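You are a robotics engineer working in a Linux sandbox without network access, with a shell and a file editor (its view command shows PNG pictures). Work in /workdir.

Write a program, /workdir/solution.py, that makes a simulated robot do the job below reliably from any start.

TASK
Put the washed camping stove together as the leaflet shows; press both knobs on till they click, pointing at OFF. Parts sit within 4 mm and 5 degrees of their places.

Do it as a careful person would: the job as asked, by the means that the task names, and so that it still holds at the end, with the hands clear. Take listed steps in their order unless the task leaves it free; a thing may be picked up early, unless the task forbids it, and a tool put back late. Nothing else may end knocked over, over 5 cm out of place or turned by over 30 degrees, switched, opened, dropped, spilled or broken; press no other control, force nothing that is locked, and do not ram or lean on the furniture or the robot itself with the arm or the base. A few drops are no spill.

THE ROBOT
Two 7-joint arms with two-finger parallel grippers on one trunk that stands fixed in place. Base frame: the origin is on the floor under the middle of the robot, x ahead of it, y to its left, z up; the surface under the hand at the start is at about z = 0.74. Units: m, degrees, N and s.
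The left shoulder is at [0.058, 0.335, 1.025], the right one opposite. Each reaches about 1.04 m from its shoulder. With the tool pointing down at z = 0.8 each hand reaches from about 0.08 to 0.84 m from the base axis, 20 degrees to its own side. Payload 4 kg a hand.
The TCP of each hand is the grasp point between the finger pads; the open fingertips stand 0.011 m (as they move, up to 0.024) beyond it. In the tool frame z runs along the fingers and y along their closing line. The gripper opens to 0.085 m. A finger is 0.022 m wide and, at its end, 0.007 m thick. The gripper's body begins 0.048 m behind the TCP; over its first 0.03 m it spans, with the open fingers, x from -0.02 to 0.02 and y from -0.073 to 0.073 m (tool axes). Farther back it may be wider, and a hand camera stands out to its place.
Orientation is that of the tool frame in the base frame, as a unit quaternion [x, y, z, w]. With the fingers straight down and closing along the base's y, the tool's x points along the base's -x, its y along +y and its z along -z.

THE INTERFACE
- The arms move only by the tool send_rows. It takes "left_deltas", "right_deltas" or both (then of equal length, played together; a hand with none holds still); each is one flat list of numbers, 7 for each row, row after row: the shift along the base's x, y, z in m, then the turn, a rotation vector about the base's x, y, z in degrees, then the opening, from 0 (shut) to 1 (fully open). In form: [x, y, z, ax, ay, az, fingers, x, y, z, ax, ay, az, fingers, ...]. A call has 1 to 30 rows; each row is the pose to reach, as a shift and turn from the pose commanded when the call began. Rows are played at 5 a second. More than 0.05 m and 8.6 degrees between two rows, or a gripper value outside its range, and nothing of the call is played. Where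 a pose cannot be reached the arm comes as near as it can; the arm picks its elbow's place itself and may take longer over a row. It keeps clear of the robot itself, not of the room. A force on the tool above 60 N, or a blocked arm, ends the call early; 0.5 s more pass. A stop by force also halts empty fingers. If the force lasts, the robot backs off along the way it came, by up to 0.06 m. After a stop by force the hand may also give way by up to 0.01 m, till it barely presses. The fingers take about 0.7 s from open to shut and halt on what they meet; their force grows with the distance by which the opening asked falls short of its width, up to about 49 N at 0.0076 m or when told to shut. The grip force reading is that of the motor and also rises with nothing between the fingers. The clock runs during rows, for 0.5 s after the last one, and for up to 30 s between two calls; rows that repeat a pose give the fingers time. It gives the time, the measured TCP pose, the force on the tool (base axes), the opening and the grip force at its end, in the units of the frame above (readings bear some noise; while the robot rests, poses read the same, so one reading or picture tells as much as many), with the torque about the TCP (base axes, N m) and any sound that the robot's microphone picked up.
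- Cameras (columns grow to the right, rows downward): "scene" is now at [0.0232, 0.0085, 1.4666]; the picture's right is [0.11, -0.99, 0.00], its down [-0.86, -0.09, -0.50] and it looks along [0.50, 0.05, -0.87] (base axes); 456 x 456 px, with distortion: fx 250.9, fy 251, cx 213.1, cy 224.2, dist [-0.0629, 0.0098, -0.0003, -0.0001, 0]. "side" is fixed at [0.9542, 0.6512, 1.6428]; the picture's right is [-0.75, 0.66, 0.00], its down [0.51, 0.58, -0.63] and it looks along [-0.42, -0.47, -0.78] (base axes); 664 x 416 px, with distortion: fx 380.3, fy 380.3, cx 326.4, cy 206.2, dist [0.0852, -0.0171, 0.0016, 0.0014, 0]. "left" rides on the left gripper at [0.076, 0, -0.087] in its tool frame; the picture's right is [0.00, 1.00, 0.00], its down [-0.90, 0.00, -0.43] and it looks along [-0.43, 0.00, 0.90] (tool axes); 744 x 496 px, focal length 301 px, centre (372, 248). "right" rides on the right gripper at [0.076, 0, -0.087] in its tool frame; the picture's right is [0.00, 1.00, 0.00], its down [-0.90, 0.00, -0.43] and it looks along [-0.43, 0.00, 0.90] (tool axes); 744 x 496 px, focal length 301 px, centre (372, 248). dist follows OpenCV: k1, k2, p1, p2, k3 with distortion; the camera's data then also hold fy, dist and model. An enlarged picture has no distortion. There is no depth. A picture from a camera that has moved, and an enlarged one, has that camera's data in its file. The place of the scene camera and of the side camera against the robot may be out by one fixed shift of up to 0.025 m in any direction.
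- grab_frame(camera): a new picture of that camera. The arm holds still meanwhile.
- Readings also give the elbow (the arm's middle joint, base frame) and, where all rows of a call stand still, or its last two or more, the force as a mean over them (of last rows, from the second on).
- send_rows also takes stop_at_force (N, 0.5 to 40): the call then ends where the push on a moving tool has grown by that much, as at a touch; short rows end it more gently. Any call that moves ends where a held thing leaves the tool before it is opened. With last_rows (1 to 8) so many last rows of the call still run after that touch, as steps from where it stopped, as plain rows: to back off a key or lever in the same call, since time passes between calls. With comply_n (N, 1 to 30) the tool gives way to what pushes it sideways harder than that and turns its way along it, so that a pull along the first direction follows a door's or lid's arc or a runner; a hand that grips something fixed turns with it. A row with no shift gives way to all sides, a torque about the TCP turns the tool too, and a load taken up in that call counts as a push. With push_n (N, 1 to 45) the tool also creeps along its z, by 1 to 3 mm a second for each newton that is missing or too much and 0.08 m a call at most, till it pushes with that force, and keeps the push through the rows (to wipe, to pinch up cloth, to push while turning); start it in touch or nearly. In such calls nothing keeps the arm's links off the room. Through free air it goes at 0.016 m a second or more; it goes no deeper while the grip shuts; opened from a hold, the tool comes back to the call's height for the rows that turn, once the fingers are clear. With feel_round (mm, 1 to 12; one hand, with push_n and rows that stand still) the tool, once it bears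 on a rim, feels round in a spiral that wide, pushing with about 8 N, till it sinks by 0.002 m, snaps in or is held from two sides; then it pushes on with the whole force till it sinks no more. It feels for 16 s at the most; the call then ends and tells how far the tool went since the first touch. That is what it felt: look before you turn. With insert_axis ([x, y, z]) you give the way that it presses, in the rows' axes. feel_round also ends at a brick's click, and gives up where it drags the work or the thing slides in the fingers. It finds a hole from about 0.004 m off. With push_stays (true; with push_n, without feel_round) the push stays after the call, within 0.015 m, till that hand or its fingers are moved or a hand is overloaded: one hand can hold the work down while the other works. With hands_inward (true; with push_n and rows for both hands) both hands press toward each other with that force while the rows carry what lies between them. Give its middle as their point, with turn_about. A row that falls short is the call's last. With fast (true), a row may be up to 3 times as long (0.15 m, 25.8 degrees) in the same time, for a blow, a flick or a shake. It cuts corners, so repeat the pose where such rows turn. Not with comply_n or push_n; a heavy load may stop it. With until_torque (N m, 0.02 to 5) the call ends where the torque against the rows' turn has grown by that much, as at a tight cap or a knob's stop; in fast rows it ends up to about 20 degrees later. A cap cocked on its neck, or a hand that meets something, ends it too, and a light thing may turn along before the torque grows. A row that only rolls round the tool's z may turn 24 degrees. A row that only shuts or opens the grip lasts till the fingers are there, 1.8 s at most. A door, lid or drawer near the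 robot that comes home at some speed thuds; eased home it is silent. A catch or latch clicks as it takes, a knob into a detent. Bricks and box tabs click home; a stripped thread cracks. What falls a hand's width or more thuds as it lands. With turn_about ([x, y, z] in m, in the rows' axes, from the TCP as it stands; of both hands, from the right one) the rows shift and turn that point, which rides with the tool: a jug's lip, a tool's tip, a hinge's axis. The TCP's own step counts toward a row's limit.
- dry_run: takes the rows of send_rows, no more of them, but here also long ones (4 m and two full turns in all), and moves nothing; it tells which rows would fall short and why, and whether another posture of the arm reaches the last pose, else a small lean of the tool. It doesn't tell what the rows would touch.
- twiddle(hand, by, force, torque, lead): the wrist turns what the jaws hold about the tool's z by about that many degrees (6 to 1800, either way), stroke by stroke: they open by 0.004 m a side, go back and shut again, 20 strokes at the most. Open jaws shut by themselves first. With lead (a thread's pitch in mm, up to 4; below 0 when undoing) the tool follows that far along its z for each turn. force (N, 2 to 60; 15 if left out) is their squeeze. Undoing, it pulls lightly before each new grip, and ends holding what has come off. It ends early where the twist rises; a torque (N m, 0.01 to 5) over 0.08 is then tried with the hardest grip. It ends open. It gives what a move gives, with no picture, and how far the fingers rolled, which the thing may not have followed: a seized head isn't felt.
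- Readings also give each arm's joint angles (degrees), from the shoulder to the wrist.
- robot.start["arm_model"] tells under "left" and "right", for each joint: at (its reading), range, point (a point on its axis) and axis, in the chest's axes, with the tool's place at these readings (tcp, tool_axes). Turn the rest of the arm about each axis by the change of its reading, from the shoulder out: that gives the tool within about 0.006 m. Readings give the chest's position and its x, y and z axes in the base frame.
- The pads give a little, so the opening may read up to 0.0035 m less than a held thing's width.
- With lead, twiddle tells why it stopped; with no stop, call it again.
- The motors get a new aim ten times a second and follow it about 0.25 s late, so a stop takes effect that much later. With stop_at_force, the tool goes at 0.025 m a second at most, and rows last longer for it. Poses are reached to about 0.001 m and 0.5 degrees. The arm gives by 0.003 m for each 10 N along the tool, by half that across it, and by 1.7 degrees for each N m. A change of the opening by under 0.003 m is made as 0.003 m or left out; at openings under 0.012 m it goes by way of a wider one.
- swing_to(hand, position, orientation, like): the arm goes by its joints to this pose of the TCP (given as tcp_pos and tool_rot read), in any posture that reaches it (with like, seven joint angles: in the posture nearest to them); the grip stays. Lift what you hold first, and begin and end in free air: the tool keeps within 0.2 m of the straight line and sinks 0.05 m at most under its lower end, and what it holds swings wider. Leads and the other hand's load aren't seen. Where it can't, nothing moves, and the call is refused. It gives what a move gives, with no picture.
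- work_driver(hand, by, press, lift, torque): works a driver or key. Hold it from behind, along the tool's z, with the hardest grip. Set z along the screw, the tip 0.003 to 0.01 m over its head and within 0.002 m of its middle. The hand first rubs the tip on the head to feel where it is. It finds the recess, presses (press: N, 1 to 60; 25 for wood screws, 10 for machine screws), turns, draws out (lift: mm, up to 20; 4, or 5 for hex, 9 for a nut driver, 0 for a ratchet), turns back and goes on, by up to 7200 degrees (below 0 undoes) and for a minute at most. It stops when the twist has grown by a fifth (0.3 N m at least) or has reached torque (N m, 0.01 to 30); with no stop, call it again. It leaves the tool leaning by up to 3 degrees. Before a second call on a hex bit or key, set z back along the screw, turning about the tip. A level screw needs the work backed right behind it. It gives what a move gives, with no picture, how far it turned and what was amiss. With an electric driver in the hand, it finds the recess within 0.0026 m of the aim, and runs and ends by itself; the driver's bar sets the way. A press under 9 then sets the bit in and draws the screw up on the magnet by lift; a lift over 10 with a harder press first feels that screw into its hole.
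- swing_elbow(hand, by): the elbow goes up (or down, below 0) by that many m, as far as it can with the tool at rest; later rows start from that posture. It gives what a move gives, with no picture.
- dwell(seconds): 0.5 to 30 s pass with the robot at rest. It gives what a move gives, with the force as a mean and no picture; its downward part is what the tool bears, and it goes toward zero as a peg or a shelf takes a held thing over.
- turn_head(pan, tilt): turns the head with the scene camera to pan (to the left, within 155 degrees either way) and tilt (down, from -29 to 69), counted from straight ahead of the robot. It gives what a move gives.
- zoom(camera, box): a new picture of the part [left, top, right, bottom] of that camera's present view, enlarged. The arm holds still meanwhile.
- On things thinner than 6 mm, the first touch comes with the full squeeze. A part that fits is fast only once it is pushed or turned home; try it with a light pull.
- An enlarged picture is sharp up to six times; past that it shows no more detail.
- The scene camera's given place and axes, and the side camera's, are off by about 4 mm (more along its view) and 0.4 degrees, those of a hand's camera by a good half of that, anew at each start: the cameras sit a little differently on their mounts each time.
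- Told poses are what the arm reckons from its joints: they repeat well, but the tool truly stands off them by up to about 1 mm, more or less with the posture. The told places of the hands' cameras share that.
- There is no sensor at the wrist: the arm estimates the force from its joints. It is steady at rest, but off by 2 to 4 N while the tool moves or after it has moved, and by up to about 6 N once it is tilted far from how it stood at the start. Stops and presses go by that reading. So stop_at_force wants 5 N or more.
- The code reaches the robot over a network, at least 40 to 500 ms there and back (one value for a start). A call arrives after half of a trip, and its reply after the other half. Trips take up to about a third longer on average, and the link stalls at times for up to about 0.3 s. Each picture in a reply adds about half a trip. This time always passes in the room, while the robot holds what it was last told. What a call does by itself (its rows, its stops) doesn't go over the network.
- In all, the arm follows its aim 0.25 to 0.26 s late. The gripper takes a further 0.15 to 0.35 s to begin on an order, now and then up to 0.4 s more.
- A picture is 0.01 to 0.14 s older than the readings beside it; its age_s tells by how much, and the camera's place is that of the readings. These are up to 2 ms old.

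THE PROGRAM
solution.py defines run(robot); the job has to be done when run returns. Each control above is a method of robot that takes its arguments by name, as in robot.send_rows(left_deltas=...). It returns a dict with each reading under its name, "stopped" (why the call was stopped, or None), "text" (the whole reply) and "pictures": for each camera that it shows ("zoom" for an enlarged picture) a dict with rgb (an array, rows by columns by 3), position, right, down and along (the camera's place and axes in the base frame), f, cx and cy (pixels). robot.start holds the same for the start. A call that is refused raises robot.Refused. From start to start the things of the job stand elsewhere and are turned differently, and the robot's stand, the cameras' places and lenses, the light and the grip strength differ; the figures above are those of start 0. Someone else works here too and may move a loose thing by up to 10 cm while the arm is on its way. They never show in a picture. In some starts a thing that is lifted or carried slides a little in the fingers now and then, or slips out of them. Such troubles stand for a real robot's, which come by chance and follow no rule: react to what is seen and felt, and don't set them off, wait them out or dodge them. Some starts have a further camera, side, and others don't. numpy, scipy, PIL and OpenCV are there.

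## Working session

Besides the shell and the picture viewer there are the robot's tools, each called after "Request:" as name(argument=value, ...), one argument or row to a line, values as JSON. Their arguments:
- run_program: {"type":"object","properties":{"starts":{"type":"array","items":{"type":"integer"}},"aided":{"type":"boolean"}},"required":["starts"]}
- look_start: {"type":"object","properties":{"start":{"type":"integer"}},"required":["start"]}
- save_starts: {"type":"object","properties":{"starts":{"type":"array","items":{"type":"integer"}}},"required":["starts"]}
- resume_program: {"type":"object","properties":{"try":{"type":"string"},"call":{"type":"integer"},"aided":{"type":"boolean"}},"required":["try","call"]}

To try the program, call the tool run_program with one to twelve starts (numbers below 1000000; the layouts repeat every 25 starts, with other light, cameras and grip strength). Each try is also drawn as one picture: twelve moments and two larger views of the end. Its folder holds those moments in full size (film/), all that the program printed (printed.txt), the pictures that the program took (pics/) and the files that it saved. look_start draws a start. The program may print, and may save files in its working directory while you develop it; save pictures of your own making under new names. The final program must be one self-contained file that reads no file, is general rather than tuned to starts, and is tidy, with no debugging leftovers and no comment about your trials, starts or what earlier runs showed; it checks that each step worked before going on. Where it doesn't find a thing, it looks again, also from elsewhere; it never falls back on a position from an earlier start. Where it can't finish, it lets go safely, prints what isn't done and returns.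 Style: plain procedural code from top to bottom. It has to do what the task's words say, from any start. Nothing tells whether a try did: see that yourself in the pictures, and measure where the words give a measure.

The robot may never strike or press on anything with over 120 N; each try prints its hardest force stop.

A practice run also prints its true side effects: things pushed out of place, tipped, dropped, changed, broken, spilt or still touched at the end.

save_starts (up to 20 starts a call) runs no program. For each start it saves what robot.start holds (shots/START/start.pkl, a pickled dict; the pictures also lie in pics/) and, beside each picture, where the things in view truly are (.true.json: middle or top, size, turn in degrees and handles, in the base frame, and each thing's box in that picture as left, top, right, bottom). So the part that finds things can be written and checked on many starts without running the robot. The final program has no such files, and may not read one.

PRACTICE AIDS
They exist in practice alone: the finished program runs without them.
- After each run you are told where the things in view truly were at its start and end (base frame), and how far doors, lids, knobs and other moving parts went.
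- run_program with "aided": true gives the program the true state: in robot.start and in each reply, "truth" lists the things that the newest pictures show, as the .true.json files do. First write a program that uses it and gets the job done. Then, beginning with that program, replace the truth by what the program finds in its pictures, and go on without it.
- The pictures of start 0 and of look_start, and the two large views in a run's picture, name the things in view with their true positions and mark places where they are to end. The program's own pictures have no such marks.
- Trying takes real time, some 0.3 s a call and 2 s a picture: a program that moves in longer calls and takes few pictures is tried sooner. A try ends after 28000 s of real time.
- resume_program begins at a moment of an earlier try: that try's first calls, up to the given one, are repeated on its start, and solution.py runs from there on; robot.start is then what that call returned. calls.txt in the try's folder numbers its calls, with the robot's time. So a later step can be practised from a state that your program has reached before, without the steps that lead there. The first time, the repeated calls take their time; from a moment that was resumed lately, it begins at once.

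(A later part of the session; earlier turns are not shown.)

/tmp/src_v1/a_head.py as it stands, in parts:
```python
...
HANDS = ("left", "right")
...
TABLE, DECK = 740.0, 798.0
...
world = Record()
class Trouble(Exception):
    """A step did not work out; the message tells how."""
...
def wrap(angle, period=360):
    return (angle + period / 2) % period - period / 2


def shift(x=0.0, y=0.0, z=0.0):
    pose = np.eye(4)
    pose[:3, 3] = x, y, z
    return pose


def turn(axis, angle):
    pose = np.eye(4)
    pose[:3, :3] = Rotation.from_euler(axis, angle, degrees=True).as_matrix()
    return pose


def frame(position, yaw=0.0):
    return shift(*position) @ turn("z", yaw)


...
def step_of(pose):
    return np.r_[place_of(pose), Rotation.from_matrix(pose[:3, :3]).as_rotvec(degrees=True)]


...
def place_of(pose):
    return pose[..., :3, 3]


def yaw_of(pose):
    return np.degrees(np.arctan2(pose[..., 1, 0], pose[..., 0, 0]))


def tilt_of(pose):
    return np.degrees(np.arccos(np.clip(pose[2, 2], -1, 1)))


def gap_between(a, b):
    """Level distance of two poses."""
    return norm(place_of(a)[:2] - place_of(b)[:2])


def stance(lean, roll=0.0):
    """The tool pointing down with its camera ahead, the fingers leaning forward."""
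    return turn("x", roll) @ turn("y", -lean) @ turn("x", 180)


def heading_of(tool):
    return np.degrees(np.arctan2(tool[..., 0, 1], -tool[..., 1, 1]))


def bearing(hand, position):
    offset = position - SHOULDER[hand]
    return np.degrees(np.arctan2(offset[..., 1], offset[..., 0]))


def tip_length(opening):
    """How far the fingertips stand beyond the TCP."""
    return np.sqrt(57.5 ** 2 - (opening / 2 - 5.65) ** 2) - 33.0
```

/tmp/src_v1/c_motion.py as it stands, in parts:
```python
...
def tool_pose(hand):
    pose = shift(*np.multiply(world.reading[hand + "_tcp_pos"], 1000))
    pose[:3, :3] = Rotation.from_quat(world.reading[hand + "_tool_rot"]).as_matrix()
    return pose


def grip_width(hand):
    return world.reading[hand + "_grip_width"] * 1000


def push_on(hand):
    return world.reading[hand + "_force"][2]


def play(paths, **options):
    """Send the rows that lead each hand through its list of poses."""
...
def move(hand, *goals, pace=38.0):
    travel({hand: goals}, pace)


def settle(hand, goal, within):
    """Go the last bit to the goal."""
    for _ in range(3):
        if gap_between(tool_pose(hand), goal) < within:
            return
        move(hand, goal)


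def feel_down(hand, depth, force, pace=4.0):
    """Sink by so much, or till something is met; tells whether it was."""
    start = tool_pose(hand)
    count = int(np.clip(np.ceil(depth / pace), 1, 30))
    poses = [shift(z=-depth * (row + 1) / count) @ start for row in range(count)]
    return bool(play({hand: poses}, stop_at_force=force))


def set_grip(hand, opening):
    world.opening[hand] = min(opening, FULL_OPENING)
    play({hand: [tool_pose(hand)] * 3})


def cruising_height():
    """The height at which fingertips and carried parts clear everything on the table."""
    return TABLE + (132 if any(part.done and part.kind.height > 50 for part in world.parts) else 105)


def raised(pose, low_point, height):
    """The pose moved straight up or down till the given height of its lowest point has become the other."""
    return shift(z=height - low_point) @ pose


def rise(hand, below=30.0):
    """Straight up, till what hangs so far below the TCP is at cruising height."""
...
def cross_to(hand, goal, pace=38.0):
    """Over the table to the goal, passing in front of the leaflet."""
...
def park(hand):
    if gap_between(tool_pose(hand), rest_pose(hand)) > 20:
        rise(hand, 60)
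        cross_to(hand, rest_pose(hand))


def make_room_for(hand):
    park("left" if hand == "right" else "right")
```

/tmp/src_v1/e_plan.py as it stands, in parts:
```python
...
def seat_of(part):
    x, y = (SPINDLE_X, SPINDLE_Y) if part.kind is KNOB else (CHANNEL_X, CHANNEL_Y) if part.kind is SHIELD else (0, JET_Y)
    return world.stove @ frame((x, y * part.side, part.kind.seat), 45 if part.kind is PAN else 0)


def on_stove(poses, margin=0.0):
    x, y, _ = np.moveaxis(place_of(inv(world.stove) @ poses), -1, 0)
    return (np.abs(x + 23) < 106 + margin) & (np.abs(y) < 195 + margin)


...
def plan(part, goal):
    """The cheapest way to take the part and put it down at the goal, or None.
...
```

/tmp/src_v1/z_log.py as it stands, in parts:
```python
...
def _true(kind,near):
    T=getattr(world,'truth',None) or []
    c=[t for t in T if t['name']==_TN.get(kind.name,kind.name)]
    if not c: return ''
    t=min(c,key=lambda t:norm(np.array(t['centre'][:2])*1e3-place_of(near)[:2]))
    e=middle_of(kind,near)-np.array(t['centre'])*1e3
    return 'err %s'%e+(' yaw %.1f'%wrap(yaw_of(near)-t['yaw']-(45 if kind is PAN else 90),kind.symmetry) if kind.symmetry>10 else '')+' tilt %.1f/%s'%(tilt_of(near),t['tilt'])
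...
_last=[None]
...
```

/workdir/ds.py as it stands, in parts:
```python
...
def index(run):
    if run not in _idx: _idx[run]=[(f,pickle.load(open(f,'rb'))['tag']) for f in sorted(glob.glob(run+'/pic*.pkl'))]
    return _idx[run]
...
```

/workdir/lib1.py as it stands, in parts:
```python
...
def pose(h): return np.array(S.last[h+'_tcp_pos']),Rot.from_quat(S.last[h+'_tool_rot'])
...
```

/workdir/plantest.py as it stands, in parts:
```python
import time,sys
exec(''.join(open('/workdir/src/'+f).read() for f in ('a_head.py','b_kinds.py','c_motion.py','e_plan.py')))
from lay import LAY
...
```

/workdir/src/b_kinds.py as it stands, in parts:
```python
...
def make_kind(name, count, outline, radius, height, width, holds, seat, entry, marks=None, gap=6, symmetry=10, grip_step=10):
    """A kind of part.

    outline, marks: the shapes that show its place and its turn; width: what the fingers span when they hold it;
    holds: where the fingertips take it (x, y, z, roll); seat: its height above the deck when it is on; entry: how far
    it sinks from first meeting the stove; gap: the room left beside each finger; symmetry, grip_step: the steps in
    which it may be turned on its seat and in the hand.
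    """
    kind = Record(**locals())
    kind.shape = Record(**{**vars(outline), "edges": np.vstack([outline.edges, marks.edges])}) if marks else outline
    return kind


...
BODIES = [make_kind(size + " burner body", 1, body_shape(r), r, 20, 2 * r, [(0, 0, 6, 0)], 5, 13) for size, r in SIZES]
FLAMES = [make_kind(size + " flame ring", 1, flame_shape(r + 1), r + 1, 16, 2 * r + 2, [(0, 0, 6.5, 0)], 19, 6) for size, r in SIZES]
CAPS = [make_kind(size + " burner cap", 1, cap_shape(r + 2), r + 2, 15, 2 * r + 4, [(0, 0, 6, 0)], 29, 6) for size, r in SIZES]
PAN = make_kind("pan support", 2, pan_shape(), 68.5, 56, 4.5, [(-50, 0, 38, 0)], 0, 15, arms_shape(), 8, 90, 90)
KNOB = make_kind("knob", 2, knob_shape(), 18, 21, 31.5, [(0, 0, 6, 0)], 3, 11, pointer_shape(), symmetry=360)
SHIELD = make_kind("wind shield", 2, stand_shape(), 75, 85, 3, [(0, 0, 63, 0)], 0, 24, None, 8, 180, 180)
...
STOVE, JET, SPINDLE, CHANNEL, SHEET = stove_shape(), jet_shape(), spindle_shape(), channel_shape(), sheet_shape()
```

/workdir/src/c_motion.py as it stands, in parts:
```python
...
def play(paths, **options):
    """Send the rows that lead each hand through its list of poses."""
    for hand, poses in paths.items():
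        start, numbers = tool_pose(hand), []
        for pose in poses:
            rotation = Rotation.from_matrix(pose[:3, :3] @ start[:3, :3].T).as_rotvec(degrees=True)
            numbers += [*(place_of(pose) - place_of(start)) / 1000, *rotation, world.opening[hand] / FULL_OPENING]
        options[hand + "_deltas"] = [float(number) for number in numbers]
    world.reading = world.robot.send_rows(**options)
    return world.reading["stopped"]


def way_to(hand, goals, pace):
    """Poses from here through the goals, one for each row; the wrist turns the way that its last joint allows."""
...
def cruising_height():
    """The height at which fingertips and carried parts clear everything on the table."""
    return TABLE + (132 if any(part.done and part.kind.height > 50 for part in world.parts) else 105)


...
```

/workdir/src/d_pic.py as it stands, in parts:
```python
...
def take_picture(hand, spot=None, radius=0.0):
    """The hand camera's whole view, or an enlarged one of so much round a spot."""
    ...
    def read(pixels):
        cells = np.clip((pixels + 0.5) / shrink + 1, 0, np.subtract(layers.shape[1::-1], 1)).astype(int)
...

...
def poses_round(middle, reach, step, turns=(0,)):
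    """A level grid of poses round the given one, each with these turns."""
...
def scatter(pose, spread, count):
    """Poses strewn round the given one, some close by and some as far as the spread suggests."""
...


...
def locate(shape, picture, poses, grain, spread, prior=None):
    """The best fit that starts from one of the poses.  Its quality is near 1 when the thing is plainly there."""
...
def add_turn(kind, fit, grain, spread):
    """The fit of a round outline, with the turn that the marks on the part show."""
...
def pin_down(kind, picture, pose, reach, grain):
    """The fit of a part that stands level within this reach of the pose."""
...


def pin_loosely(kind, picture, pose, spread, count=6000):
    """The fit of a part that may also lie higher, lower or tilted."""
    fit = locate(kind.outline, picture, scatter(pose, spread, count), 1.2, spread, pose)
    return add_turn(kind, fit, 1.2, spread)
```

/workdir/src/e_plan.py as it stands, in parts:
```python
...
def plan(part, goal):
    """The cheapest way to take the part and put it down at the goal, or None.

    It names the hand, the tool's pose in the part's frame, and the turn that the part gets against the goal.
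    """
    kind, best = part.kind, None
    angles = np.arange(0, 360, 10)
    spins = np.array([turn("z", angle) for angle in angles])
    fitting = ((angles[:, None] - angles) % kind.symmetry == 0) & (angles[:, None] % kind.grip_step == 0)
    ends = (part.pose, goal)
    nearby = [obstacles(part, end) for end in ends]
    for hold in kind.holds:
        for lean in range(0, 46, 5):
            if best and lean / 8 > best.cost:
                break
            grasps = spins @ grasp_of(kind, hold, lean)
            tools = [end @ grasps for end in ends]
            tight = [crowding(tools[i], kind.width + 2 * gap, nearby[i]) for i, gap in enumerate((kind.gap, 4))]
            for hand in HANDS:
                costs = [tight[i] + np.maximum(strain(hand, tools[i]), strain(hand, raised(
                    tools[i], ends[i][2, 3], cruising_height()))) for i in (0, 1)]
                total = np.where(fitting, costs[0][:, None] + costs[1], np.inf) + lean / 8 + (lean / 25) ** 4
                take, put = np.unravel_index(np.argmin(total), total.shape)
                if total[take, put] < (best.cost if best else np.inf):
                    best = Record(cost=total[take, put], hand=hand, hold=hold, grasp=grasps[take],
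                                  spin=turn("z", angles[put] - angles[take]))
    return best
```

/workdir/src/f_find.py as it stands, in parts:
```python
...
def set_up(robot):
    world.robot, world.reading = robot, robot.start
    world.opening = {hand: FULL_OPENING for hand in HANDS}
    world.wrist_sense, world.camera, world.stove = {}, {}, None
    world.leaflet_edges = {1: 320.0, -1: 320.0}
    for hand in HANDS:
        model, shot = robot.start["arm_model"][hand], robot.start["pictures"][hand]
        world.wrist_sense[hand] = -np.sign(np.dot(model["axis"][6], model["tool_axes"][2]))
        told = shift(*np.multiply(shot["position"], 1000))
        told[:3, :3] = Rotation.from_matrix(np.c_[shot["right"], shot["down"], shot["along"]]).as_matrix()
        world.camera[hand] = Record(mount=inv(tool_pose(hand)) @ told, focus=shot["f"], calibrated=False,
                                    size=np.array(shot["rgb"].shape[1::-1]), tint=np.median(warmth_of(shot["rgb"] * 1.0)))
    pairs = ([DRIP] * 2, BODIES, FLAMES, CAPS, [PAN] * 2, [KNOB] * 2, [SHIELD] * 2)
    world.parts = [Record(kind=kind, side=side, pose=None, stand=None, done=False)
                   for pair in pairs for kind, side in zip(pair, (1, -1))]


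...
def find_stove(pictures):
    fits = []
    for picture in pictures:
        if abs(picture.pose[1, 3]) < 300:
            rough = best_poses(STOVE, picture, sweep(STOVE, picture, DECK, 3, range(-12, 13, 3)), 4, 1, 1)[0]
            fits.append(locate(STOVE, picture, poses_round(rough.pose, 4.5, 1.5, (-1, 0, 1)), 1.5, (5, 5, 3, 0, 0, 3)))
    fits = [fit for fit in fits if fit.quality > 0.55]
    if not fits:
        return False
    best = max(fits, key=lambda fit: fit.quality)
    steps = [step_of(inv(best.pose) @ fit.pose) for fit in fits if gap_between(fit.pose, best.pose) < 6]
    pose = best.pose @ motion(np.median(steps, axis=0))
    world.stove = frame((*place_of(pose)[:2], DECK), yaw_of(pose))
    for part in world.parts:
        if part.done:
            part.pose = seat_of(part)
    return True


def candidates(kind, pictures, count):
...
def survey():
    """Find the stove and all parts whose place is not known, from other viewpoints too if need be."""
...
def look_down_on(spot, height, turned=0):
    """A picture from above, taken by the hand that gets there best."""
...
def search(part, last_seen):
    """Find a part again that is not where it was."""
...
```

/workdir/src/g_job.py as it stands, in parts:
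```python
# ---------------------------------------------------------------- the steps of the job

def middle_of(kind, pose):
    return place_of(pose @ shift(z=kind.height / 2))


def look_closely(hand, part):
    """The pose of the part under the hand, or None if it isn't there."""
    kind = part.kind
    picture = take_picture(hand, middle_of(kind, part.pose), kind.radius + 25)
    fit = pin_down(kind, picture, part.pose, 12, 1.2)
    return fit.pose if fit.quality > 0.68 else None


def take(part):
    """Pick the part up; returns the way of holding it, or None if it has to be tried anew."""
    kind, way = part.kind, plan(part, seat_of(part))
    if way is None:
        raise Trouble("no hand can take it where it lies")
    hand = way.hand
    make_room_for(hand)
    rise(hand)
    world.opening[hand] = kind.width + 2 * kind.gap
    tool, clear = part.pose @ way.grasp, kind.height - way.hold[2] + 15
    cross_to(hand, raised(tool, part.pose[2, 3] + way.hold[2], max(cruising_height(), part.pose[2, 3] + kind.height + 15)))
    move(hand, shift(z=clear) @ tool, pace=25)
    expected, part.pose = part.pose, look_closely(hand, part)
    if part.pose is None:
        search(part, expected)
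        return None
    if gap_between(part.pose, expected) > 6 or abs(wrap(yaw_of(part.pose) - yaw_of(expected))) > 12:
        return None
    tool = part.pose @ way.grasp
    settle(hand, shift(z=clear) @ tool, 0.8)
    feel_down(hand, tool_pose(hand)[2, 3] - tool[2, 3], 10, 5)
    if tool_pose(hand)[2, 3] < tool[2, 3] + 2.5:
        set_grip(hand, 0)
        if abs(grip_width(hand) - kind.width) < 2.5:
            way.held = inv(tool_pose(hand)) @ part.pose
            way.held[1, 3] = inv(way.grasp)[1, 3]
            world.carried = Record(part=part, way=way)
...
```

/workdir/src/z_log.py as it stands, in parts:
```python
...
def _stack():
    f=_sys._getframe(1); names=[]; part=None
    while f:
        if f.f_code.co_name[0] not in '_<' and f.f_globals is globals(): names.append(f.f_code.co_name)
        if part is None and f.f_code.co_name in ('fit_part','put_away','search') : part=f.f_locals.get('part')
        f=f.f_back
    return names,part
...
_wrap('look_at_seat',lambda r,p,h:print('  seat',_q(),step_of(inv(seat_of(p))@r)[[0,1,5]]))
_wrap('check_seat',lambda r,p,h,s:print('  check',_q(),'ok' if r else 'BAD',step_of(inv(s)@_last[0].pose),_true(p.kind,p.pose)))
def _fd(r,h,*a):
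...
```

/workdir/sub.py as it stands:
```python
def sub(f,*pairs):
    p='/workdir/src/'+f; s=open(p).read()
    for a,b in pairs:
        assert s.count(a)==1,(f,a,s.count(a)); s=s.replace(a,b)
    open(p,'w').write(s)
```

```bash
cd /workdir && python3 - <<'EOF'
from sub import sub
sub('c_motion.py',
('''    """The height at which fingertips and carried parts clear everything on the table."""
    return TABLE + (132 if any(part.done and part.kind.height > 50 for part in world.parts) else 105)''',
'''    """The height at which fingertips and carried parts clear everything, also if a part slides in the fingers."""
    return max([part.pose[2, 3] + part.kind.height for part in world.parts if part.pose is not None] + [TABLE + 89]) + 24'''),
('''    world.reading = world.robot.send_rows(**options)
''','''    try:
        world.reading = world.robot.send_rows(**options)
    except world.robot.Refused as refusal:
        raise Trouble(f"a move was refused: {refusal}") from refusal
'''))
s=open('/workdir/src/d_pic.py').read(); a=s.index('def pin_loosely')
sub('d_pic.py',(s[a:],'''def pin_loosely(kind, picture, pose, spread, in_hand=False):
    """The fit of a part that may also lie higher, lower or tilted."""
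    # A shield may be out of its stand, and a pan support's ring runs together with the stove's rim.
    plain = SHEET if kind is SHIELD else PAN.marks if kind is PAN and not in_hand else None
    spread = (*spread, 2 if plain else 0)
    fit = locate(plain or kind.outline, picture, scatter(pose, spread, 3000), 1.2, spread, pose)
    return fit if plain else add_turn(kind, fit, 1.2, spread)


'''))
sub('f_find.py',('pose=None, stand=None, done=False)','pose=None, home=None, stand=None, done=False, tries=0)'),
('''world.wrist_sense, world.camera, world.stove = {}, {}, None''','world.wrist_sense, world.camera, world.stove, world.carried = {}, {}, None, None'),
('''    world.stove = frame((*place_of(pose)[:2], DECK), yaw_of(pose))
    for part in world.parts:
        if part.done:
            part.pose = seat_of(part)
''','''    stove = frame((*place_of(pose)[:2], DECK), yaw_of(pose))
    if world.stove is None or gap_between(stove, world.stove) > 3:
        for part in world.parts:
            if part.done:
                part.pose = stove @ inv(world.stove) @ part.pose
        world.stove = stove
'''))
open('/workdir/src/g_job.py','w').write('''# ---------------------------------------------------------------- the steps of the job

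def middle_of(kind, pose):
    return place_of(pose @ shift(z=kind.height / 2))


def stands_on_table(pose):
    return pose[2, 3] < TABLE + 6 and tilt_of(pose) < 2


def stack_on(side):
    """The burner's parts that are on so far, from the body upward."""
    return [part for part in world.parts if part.done and part.side == side and part.kind in BODIES + FLAMES + CAPS]


def look_closely(hand, part):
    """The pose of the part under the hand, or None if it isn't there."""
    kind = part.kind
    picture = take_picture(hand, middle_of(kind, part.pose), kind.radius + 25)
    if stands_on_table(part.pose):
        fit = pin_down(kind, picture, part.pose, 12, 1.2)
        return fit.pose if fit.quality > 0.68 else None
    fit = pin_loosely(kind, picture, part.pose, (3, 3, 3, 4, 4))
    return fit.pose if fit.quality > 0.55 else None


def take(part):
    """Pick the part up; returns the way of holding it, or None if it has to be tried anew."""
    kind, way = part.kind, plan(part, seat_of(part))
    if way is None:
        raise Trouble("no hand can take it where it lies")
    hand = way.hand
    make_room_for(hand)
    rise(hand)
    world.opening[hand] = kind.width + 2 * kind.gap
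    tool, clear = part.pose @ way.grasp, kind.height - way.hold[2] + 15
    cross_to(hand, raised(tool, part.pose[2, 3] + way.hold[2], cruising_height()))
    move(hand, shift(z=clear) @ tool, pace=25)
    expected, part.pose = part.pose, look_closely(hand, part)
    if part.pose is None:
        search(part, expected)
        return None
    if stands_on_table(part.pose):
        part.home = part.pose
        part.stand = part.pose if kind is SHIELD else None
    if gap_between(part.pose, expected) > 6 or abs(wrap(yaw_of(part.pose) - yaw_of(expected))) > 12:
        return None
    tool = part.pose @ way.grasp
    settle(hand, shift(z=clear) @ tool, 0.8)
    feel_down(hand, tool_pose(hand)[2, 3] - tool[2, 3], 10, 5)
    if tool_pose(hand)[2, 3] < tool[2, 3] + 2.5:
        set_grip(hand, 0)
        if holds(hand, kind):
            way.held = inv(tool_pose(hand)) @ part.pose
            way.held[1, 3] = inv(way.grasp)[1, 3]
            world.carried = Record(part=part, way=way)
            return way
        set_grip(hand, kind.width + 2 * kind.gap)
    rise(hand)
    return None


def holds(hand, kind):
    return max(kind.width - 3.5, 1) < grip_width(hand) < kind.width + 3


def look_in_hand(part, way):
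    """Measure how the part sits in the fingers now."""
    kind, tool = part.kind, tool_pose(way.hand)
    if not holds(way.hand, kind):
        raise Trouble("it is not in the fingers")
    if kind is not SHIELD:
        picture = take_picture(way.hand, middle_of(kind, tool @ way.held), kind.radius + 18)
        tilt = 2.5 if kind.radius > 50 else 1.2
        fit = pin_loosely(kind, picture, tool @ way.held, (2, 2, 3, tilt, tilt), in_hand=True)
        if fit.quality < 0.55:
            raise Trouble("it can't be made out in the fingers")
        way.held = inv(tool) @ fit.pose


def look_at_seat(part, hand):
    """The part's seat, measured on what it is to sit on."""
    kind, seat, stack = part.kind, seat_of(part), stack_on(part.side)
    if kind is KNOB or kind is SHIELD or not stack:
        shape, height = SPINDLE if kind is KNOB else CHANNEL if kind is SHIELD else JET, 0
    else:
        shape, height = stack[-1].kind.shape, stack[-1].kind.seat
    base = seat @ shift(z=height - kind.seat)
    picture = take_picture(hand, place_of(base @ shift(z=10)), np.abs(shape.edges[:, 0, :2]).max() + 18)
    fit = locate(shape, picture, poses_round(base, 5.6, 0.7), 0.8, (2, 2, 0.4, 0, 0, 0.3 if kind is SHIELD else 0), base)
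    if fit.quality < 0.6:
        raise Trouble("its seat is not to be seen")
    # The cap has the play of all that is under it, the body only its own.
    middle = (place_of(fit.pose) + place_of(stack[0].pose)) / 2 if kind is PAN else place_of(fit.pose)
    return frame((*middle[:2], seat[2, 3]), yaw_of(fit.pose))


def put(part, way):
    """Carry the part to its seat and lower it till it is down on it; returns the seat as it was seen."""
    kind, hand = part.kind, way.hand
    rise(hand, tool_pose(hand)[2, 3] - part.pose[2, 3])
    aside = (-40 - 2 * way.lean, 25 * part.side) if kind is SHIELD else (-60 - way.hold[0], -0.85 * way.hold[1])
    for nudge in ((0, 0), (0, 0), (1, 0), (-1, 0), (0, 1), (0, -1)):
        seat = seat_of(part)
        tool = raised(seat @ way.spin @ inv(way.held), seat[2, 3], cruising_height())
        cross_to(hand, shift(*turn("z", heading_of(tool))[:2, :2] @ aside) @ tool, pace=30)
        look_in_hand(part, way)
        seat = look_at_seat(part, hand)
        tool = seat @ shift(*np.multiply(nudge, (3 if kind is SHIELD else 1, 1))) @ way.spin @ inv(way.held)
        ready = shift(z=kind.entry + 7) @ tool
        move(hand, raised(tool, seat[2, 3], cruising_height()), ready, pace=25)
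        settle(hand, ready, 0.35)
        feel_down(hand, kind.entry + 14, 8)
        if tool_pose(hand)[2, 3] - tool[2, 3] < (10 if kind is SHIELD else 2.2):
            return seat
        rise(hand, tool[2, 3] - seat[2, 3])
    raise Trouble("it does not go down on its seat")


def let_go(hand, kind):
    set_grip(hand, max(13, kind.width + 8))
    world.carried = None
    rise(hand, 30)


def check_seat(part, hand, seat):
    """Look whether the part sits as it should, and note where it is if it shows."""
    kind = part.kind
    picture = take_picture(hand, middle_of(kind, seat), kind.radius + 25)
    fit = pin_loosely(kind, picture, seat, (3, 1, 2, 3, 1) if kind is SHIELD else (2, 2, 1.5, 1.5, 1.5))
    part.pose = fit.pose if fit.quality > 0.55 else None
    off = step_of(inv(seat) @ fit.pose)
    return (fit.quality > 0.55 and norm(off[:3]) < (5 if kind is SHIELD else 3.5) and abs(off[5]) < 3.5
            and tilt_of(fit.pose) < (7 if kind is SHIELD else 3.5))


def press_knob(part, hand):
    """Press the knob down with the shut fingertips, harder and harder, till it clicks."""
    top = seat_of(part)[2, 3] + KNOB.height
    tool = frame((*place_of(part.pose)[:2], top + tip_length(0)), bearing(hand, place_of(part.pose))) @ stance(0)
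    world.opening[hand] = 0
    move(hand, raised(tool, top, cruising_height()), shift(z=8) @ tool, pace=25)
    settle(hand, shift(z=8) @ tool, 0.5)
    rest = push_on(hand)
    clicked = False
    if feel_down(hand, 14, 6, 2):
        while not clicked and push_on(hand) - rest < 50 and tool_pose(hand)[2, 3] > tool[2, 3] - 5:
            stopped = play({hand: [shift(z=-1.5) @ tool_pose(hand)] * 2})
            clicked = bool(world.reading.get("heard"))
            if stopped:
                break
    rise(hand)
    if not clicked:
        raise Trouble("it does not click")


def put_away():
    """Put what a hand still holds back on the table, or look where it has fallen."""
    part, way = world.carried.part, world.carried.way
    hand, kind = way.hand, part.kind
    try:
        if holds(hand, kind):
            tool = part.home @ inv(way.held)
            rise(hand, tool[2, 3] - part.home[2, 3])
            cross_to(hand, raised(tool, part.home[2, 3], cruising_height()), pace=30)
            move(hand, shift(z=kind.entry + 15) @ tool, pace=25)
            feel_down(hand, kind.entry + 22, 8)
            part.pose = part.home
            let_go(hand, kind)
            return
    except Trouble:
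        if holds(hand, kind):
            raise
    world.carried = None
    world.robot.dwell(seconds=1)
    search(part, tool_pose(hand) @ way.held)


def fit_part(part):
    if part.pose is None:
        survey()
    if part.pose is None:
        raise Trouble("it is not to be found")
    way = take(part)
    if way is None:
        return
    hand, seat = way.hand, put(part, way)
    part.pose = seat
    let_go(hand, part.kind)
    if part.kind is SHIELD:
        move(hand, shift(y=-70 * part.side, z=30) @ tool_pose(hand))
    seated = check_seat(part, hand, seat)
    if seated and part.kind is KNOB:
        press_knob(part, hand)
        seated = check_seat(part, hand, seat @ shift(z=-1))
    if part.pose is None:
        search(part, seat)
    part.done = seated


def inspect(side):
    """Look from above whether the uppermost parts on this side are still in place."""
    done = [part for part in world.parts if part.done and part.side == side]
    doubtful = [part for part in done if part.kind in (PAN, KNOB, SHIELD)] + (stack_on(side) or done)[-1:]
    poses = [part.pose for part in doubtful]
    for turned in (0, 25 * side):
        if doubtful:
            hand = look_down_on(place_of(world.stove @ shift(-30, 90 * side)), 270, turned).hand
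            left = [(part, pose) for part, pose in zip(doubtful, poses) if not check_seat(part, hand, pose)]
            doubtful, poses = [part for part, _ in left], [pose for _, pose in left]
    for part in doubtful:
        print(f"The {name_of(part)} is out of place.")
        part.done = False


def name_of(part):
    return f"{part.kind.name} ({'left' if part.side > 0 else 'right'})"


def work_through():
    """Fit the parts in their order till all are on and have been seen to stay so."""
    while not all(part.done for part in world.parts):
        part = next(part for part in world.parts if not part.done)
        part.tries += 1
        if part.tries > 10:
            raise Trouble(f"Giving up on the {name_of(part)}.")
        try:
            fit_part(part)
        except Trouble as trouble:
            print(f"The {name_of(part)}: {trouble}")
            if world.carried:
                near_stove = on_stove(tool_pose(world.carried.way.hand), 60)
                put_away()
                if near_stove:
                    inspect(part.side)
        if all(part.done for part in world.parts):
            inspect(1)
            inspect(-1)


def run(robot):
    set_up(robot)
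    try:
        survey()
        work_through()
    except Trouble as trouble:
        print(trouble)
    for hand in HANDS:
        park(hand)
    left = [name_of(part) for part in world.parts if not part.done]
    print("Not done: " + ", ".join(left) if left else "The stove is put together.")


''')
sub('e_plan.py',('hold=hold, grasp=grasps[take],','hold=hold, lean=lean, grasp=grasps[take],'))
sub('b_kinds.py',('    kind = Record(**locals())\n','    kind = Record(**locals())\n'))
sub('z_log.py',("_true(p.kind,p.pose)))","_true(p.kind,_last[0].pose)))"),
("f.f_code.co_name in ('fit_part','put_away','search')","f.f_code.co_name in ('fit_part','put_away','search','check_seat')"),
("print('  check',","print('  check',p.kind.name.replace(' ','_'),"))
EOF
grep -n "class\|Record" src/a_head.py; ./build.sh
```

```text
6:from types import SimpleNamespace as Record
22:world = Record()
25:class Trouble(Exception):
```

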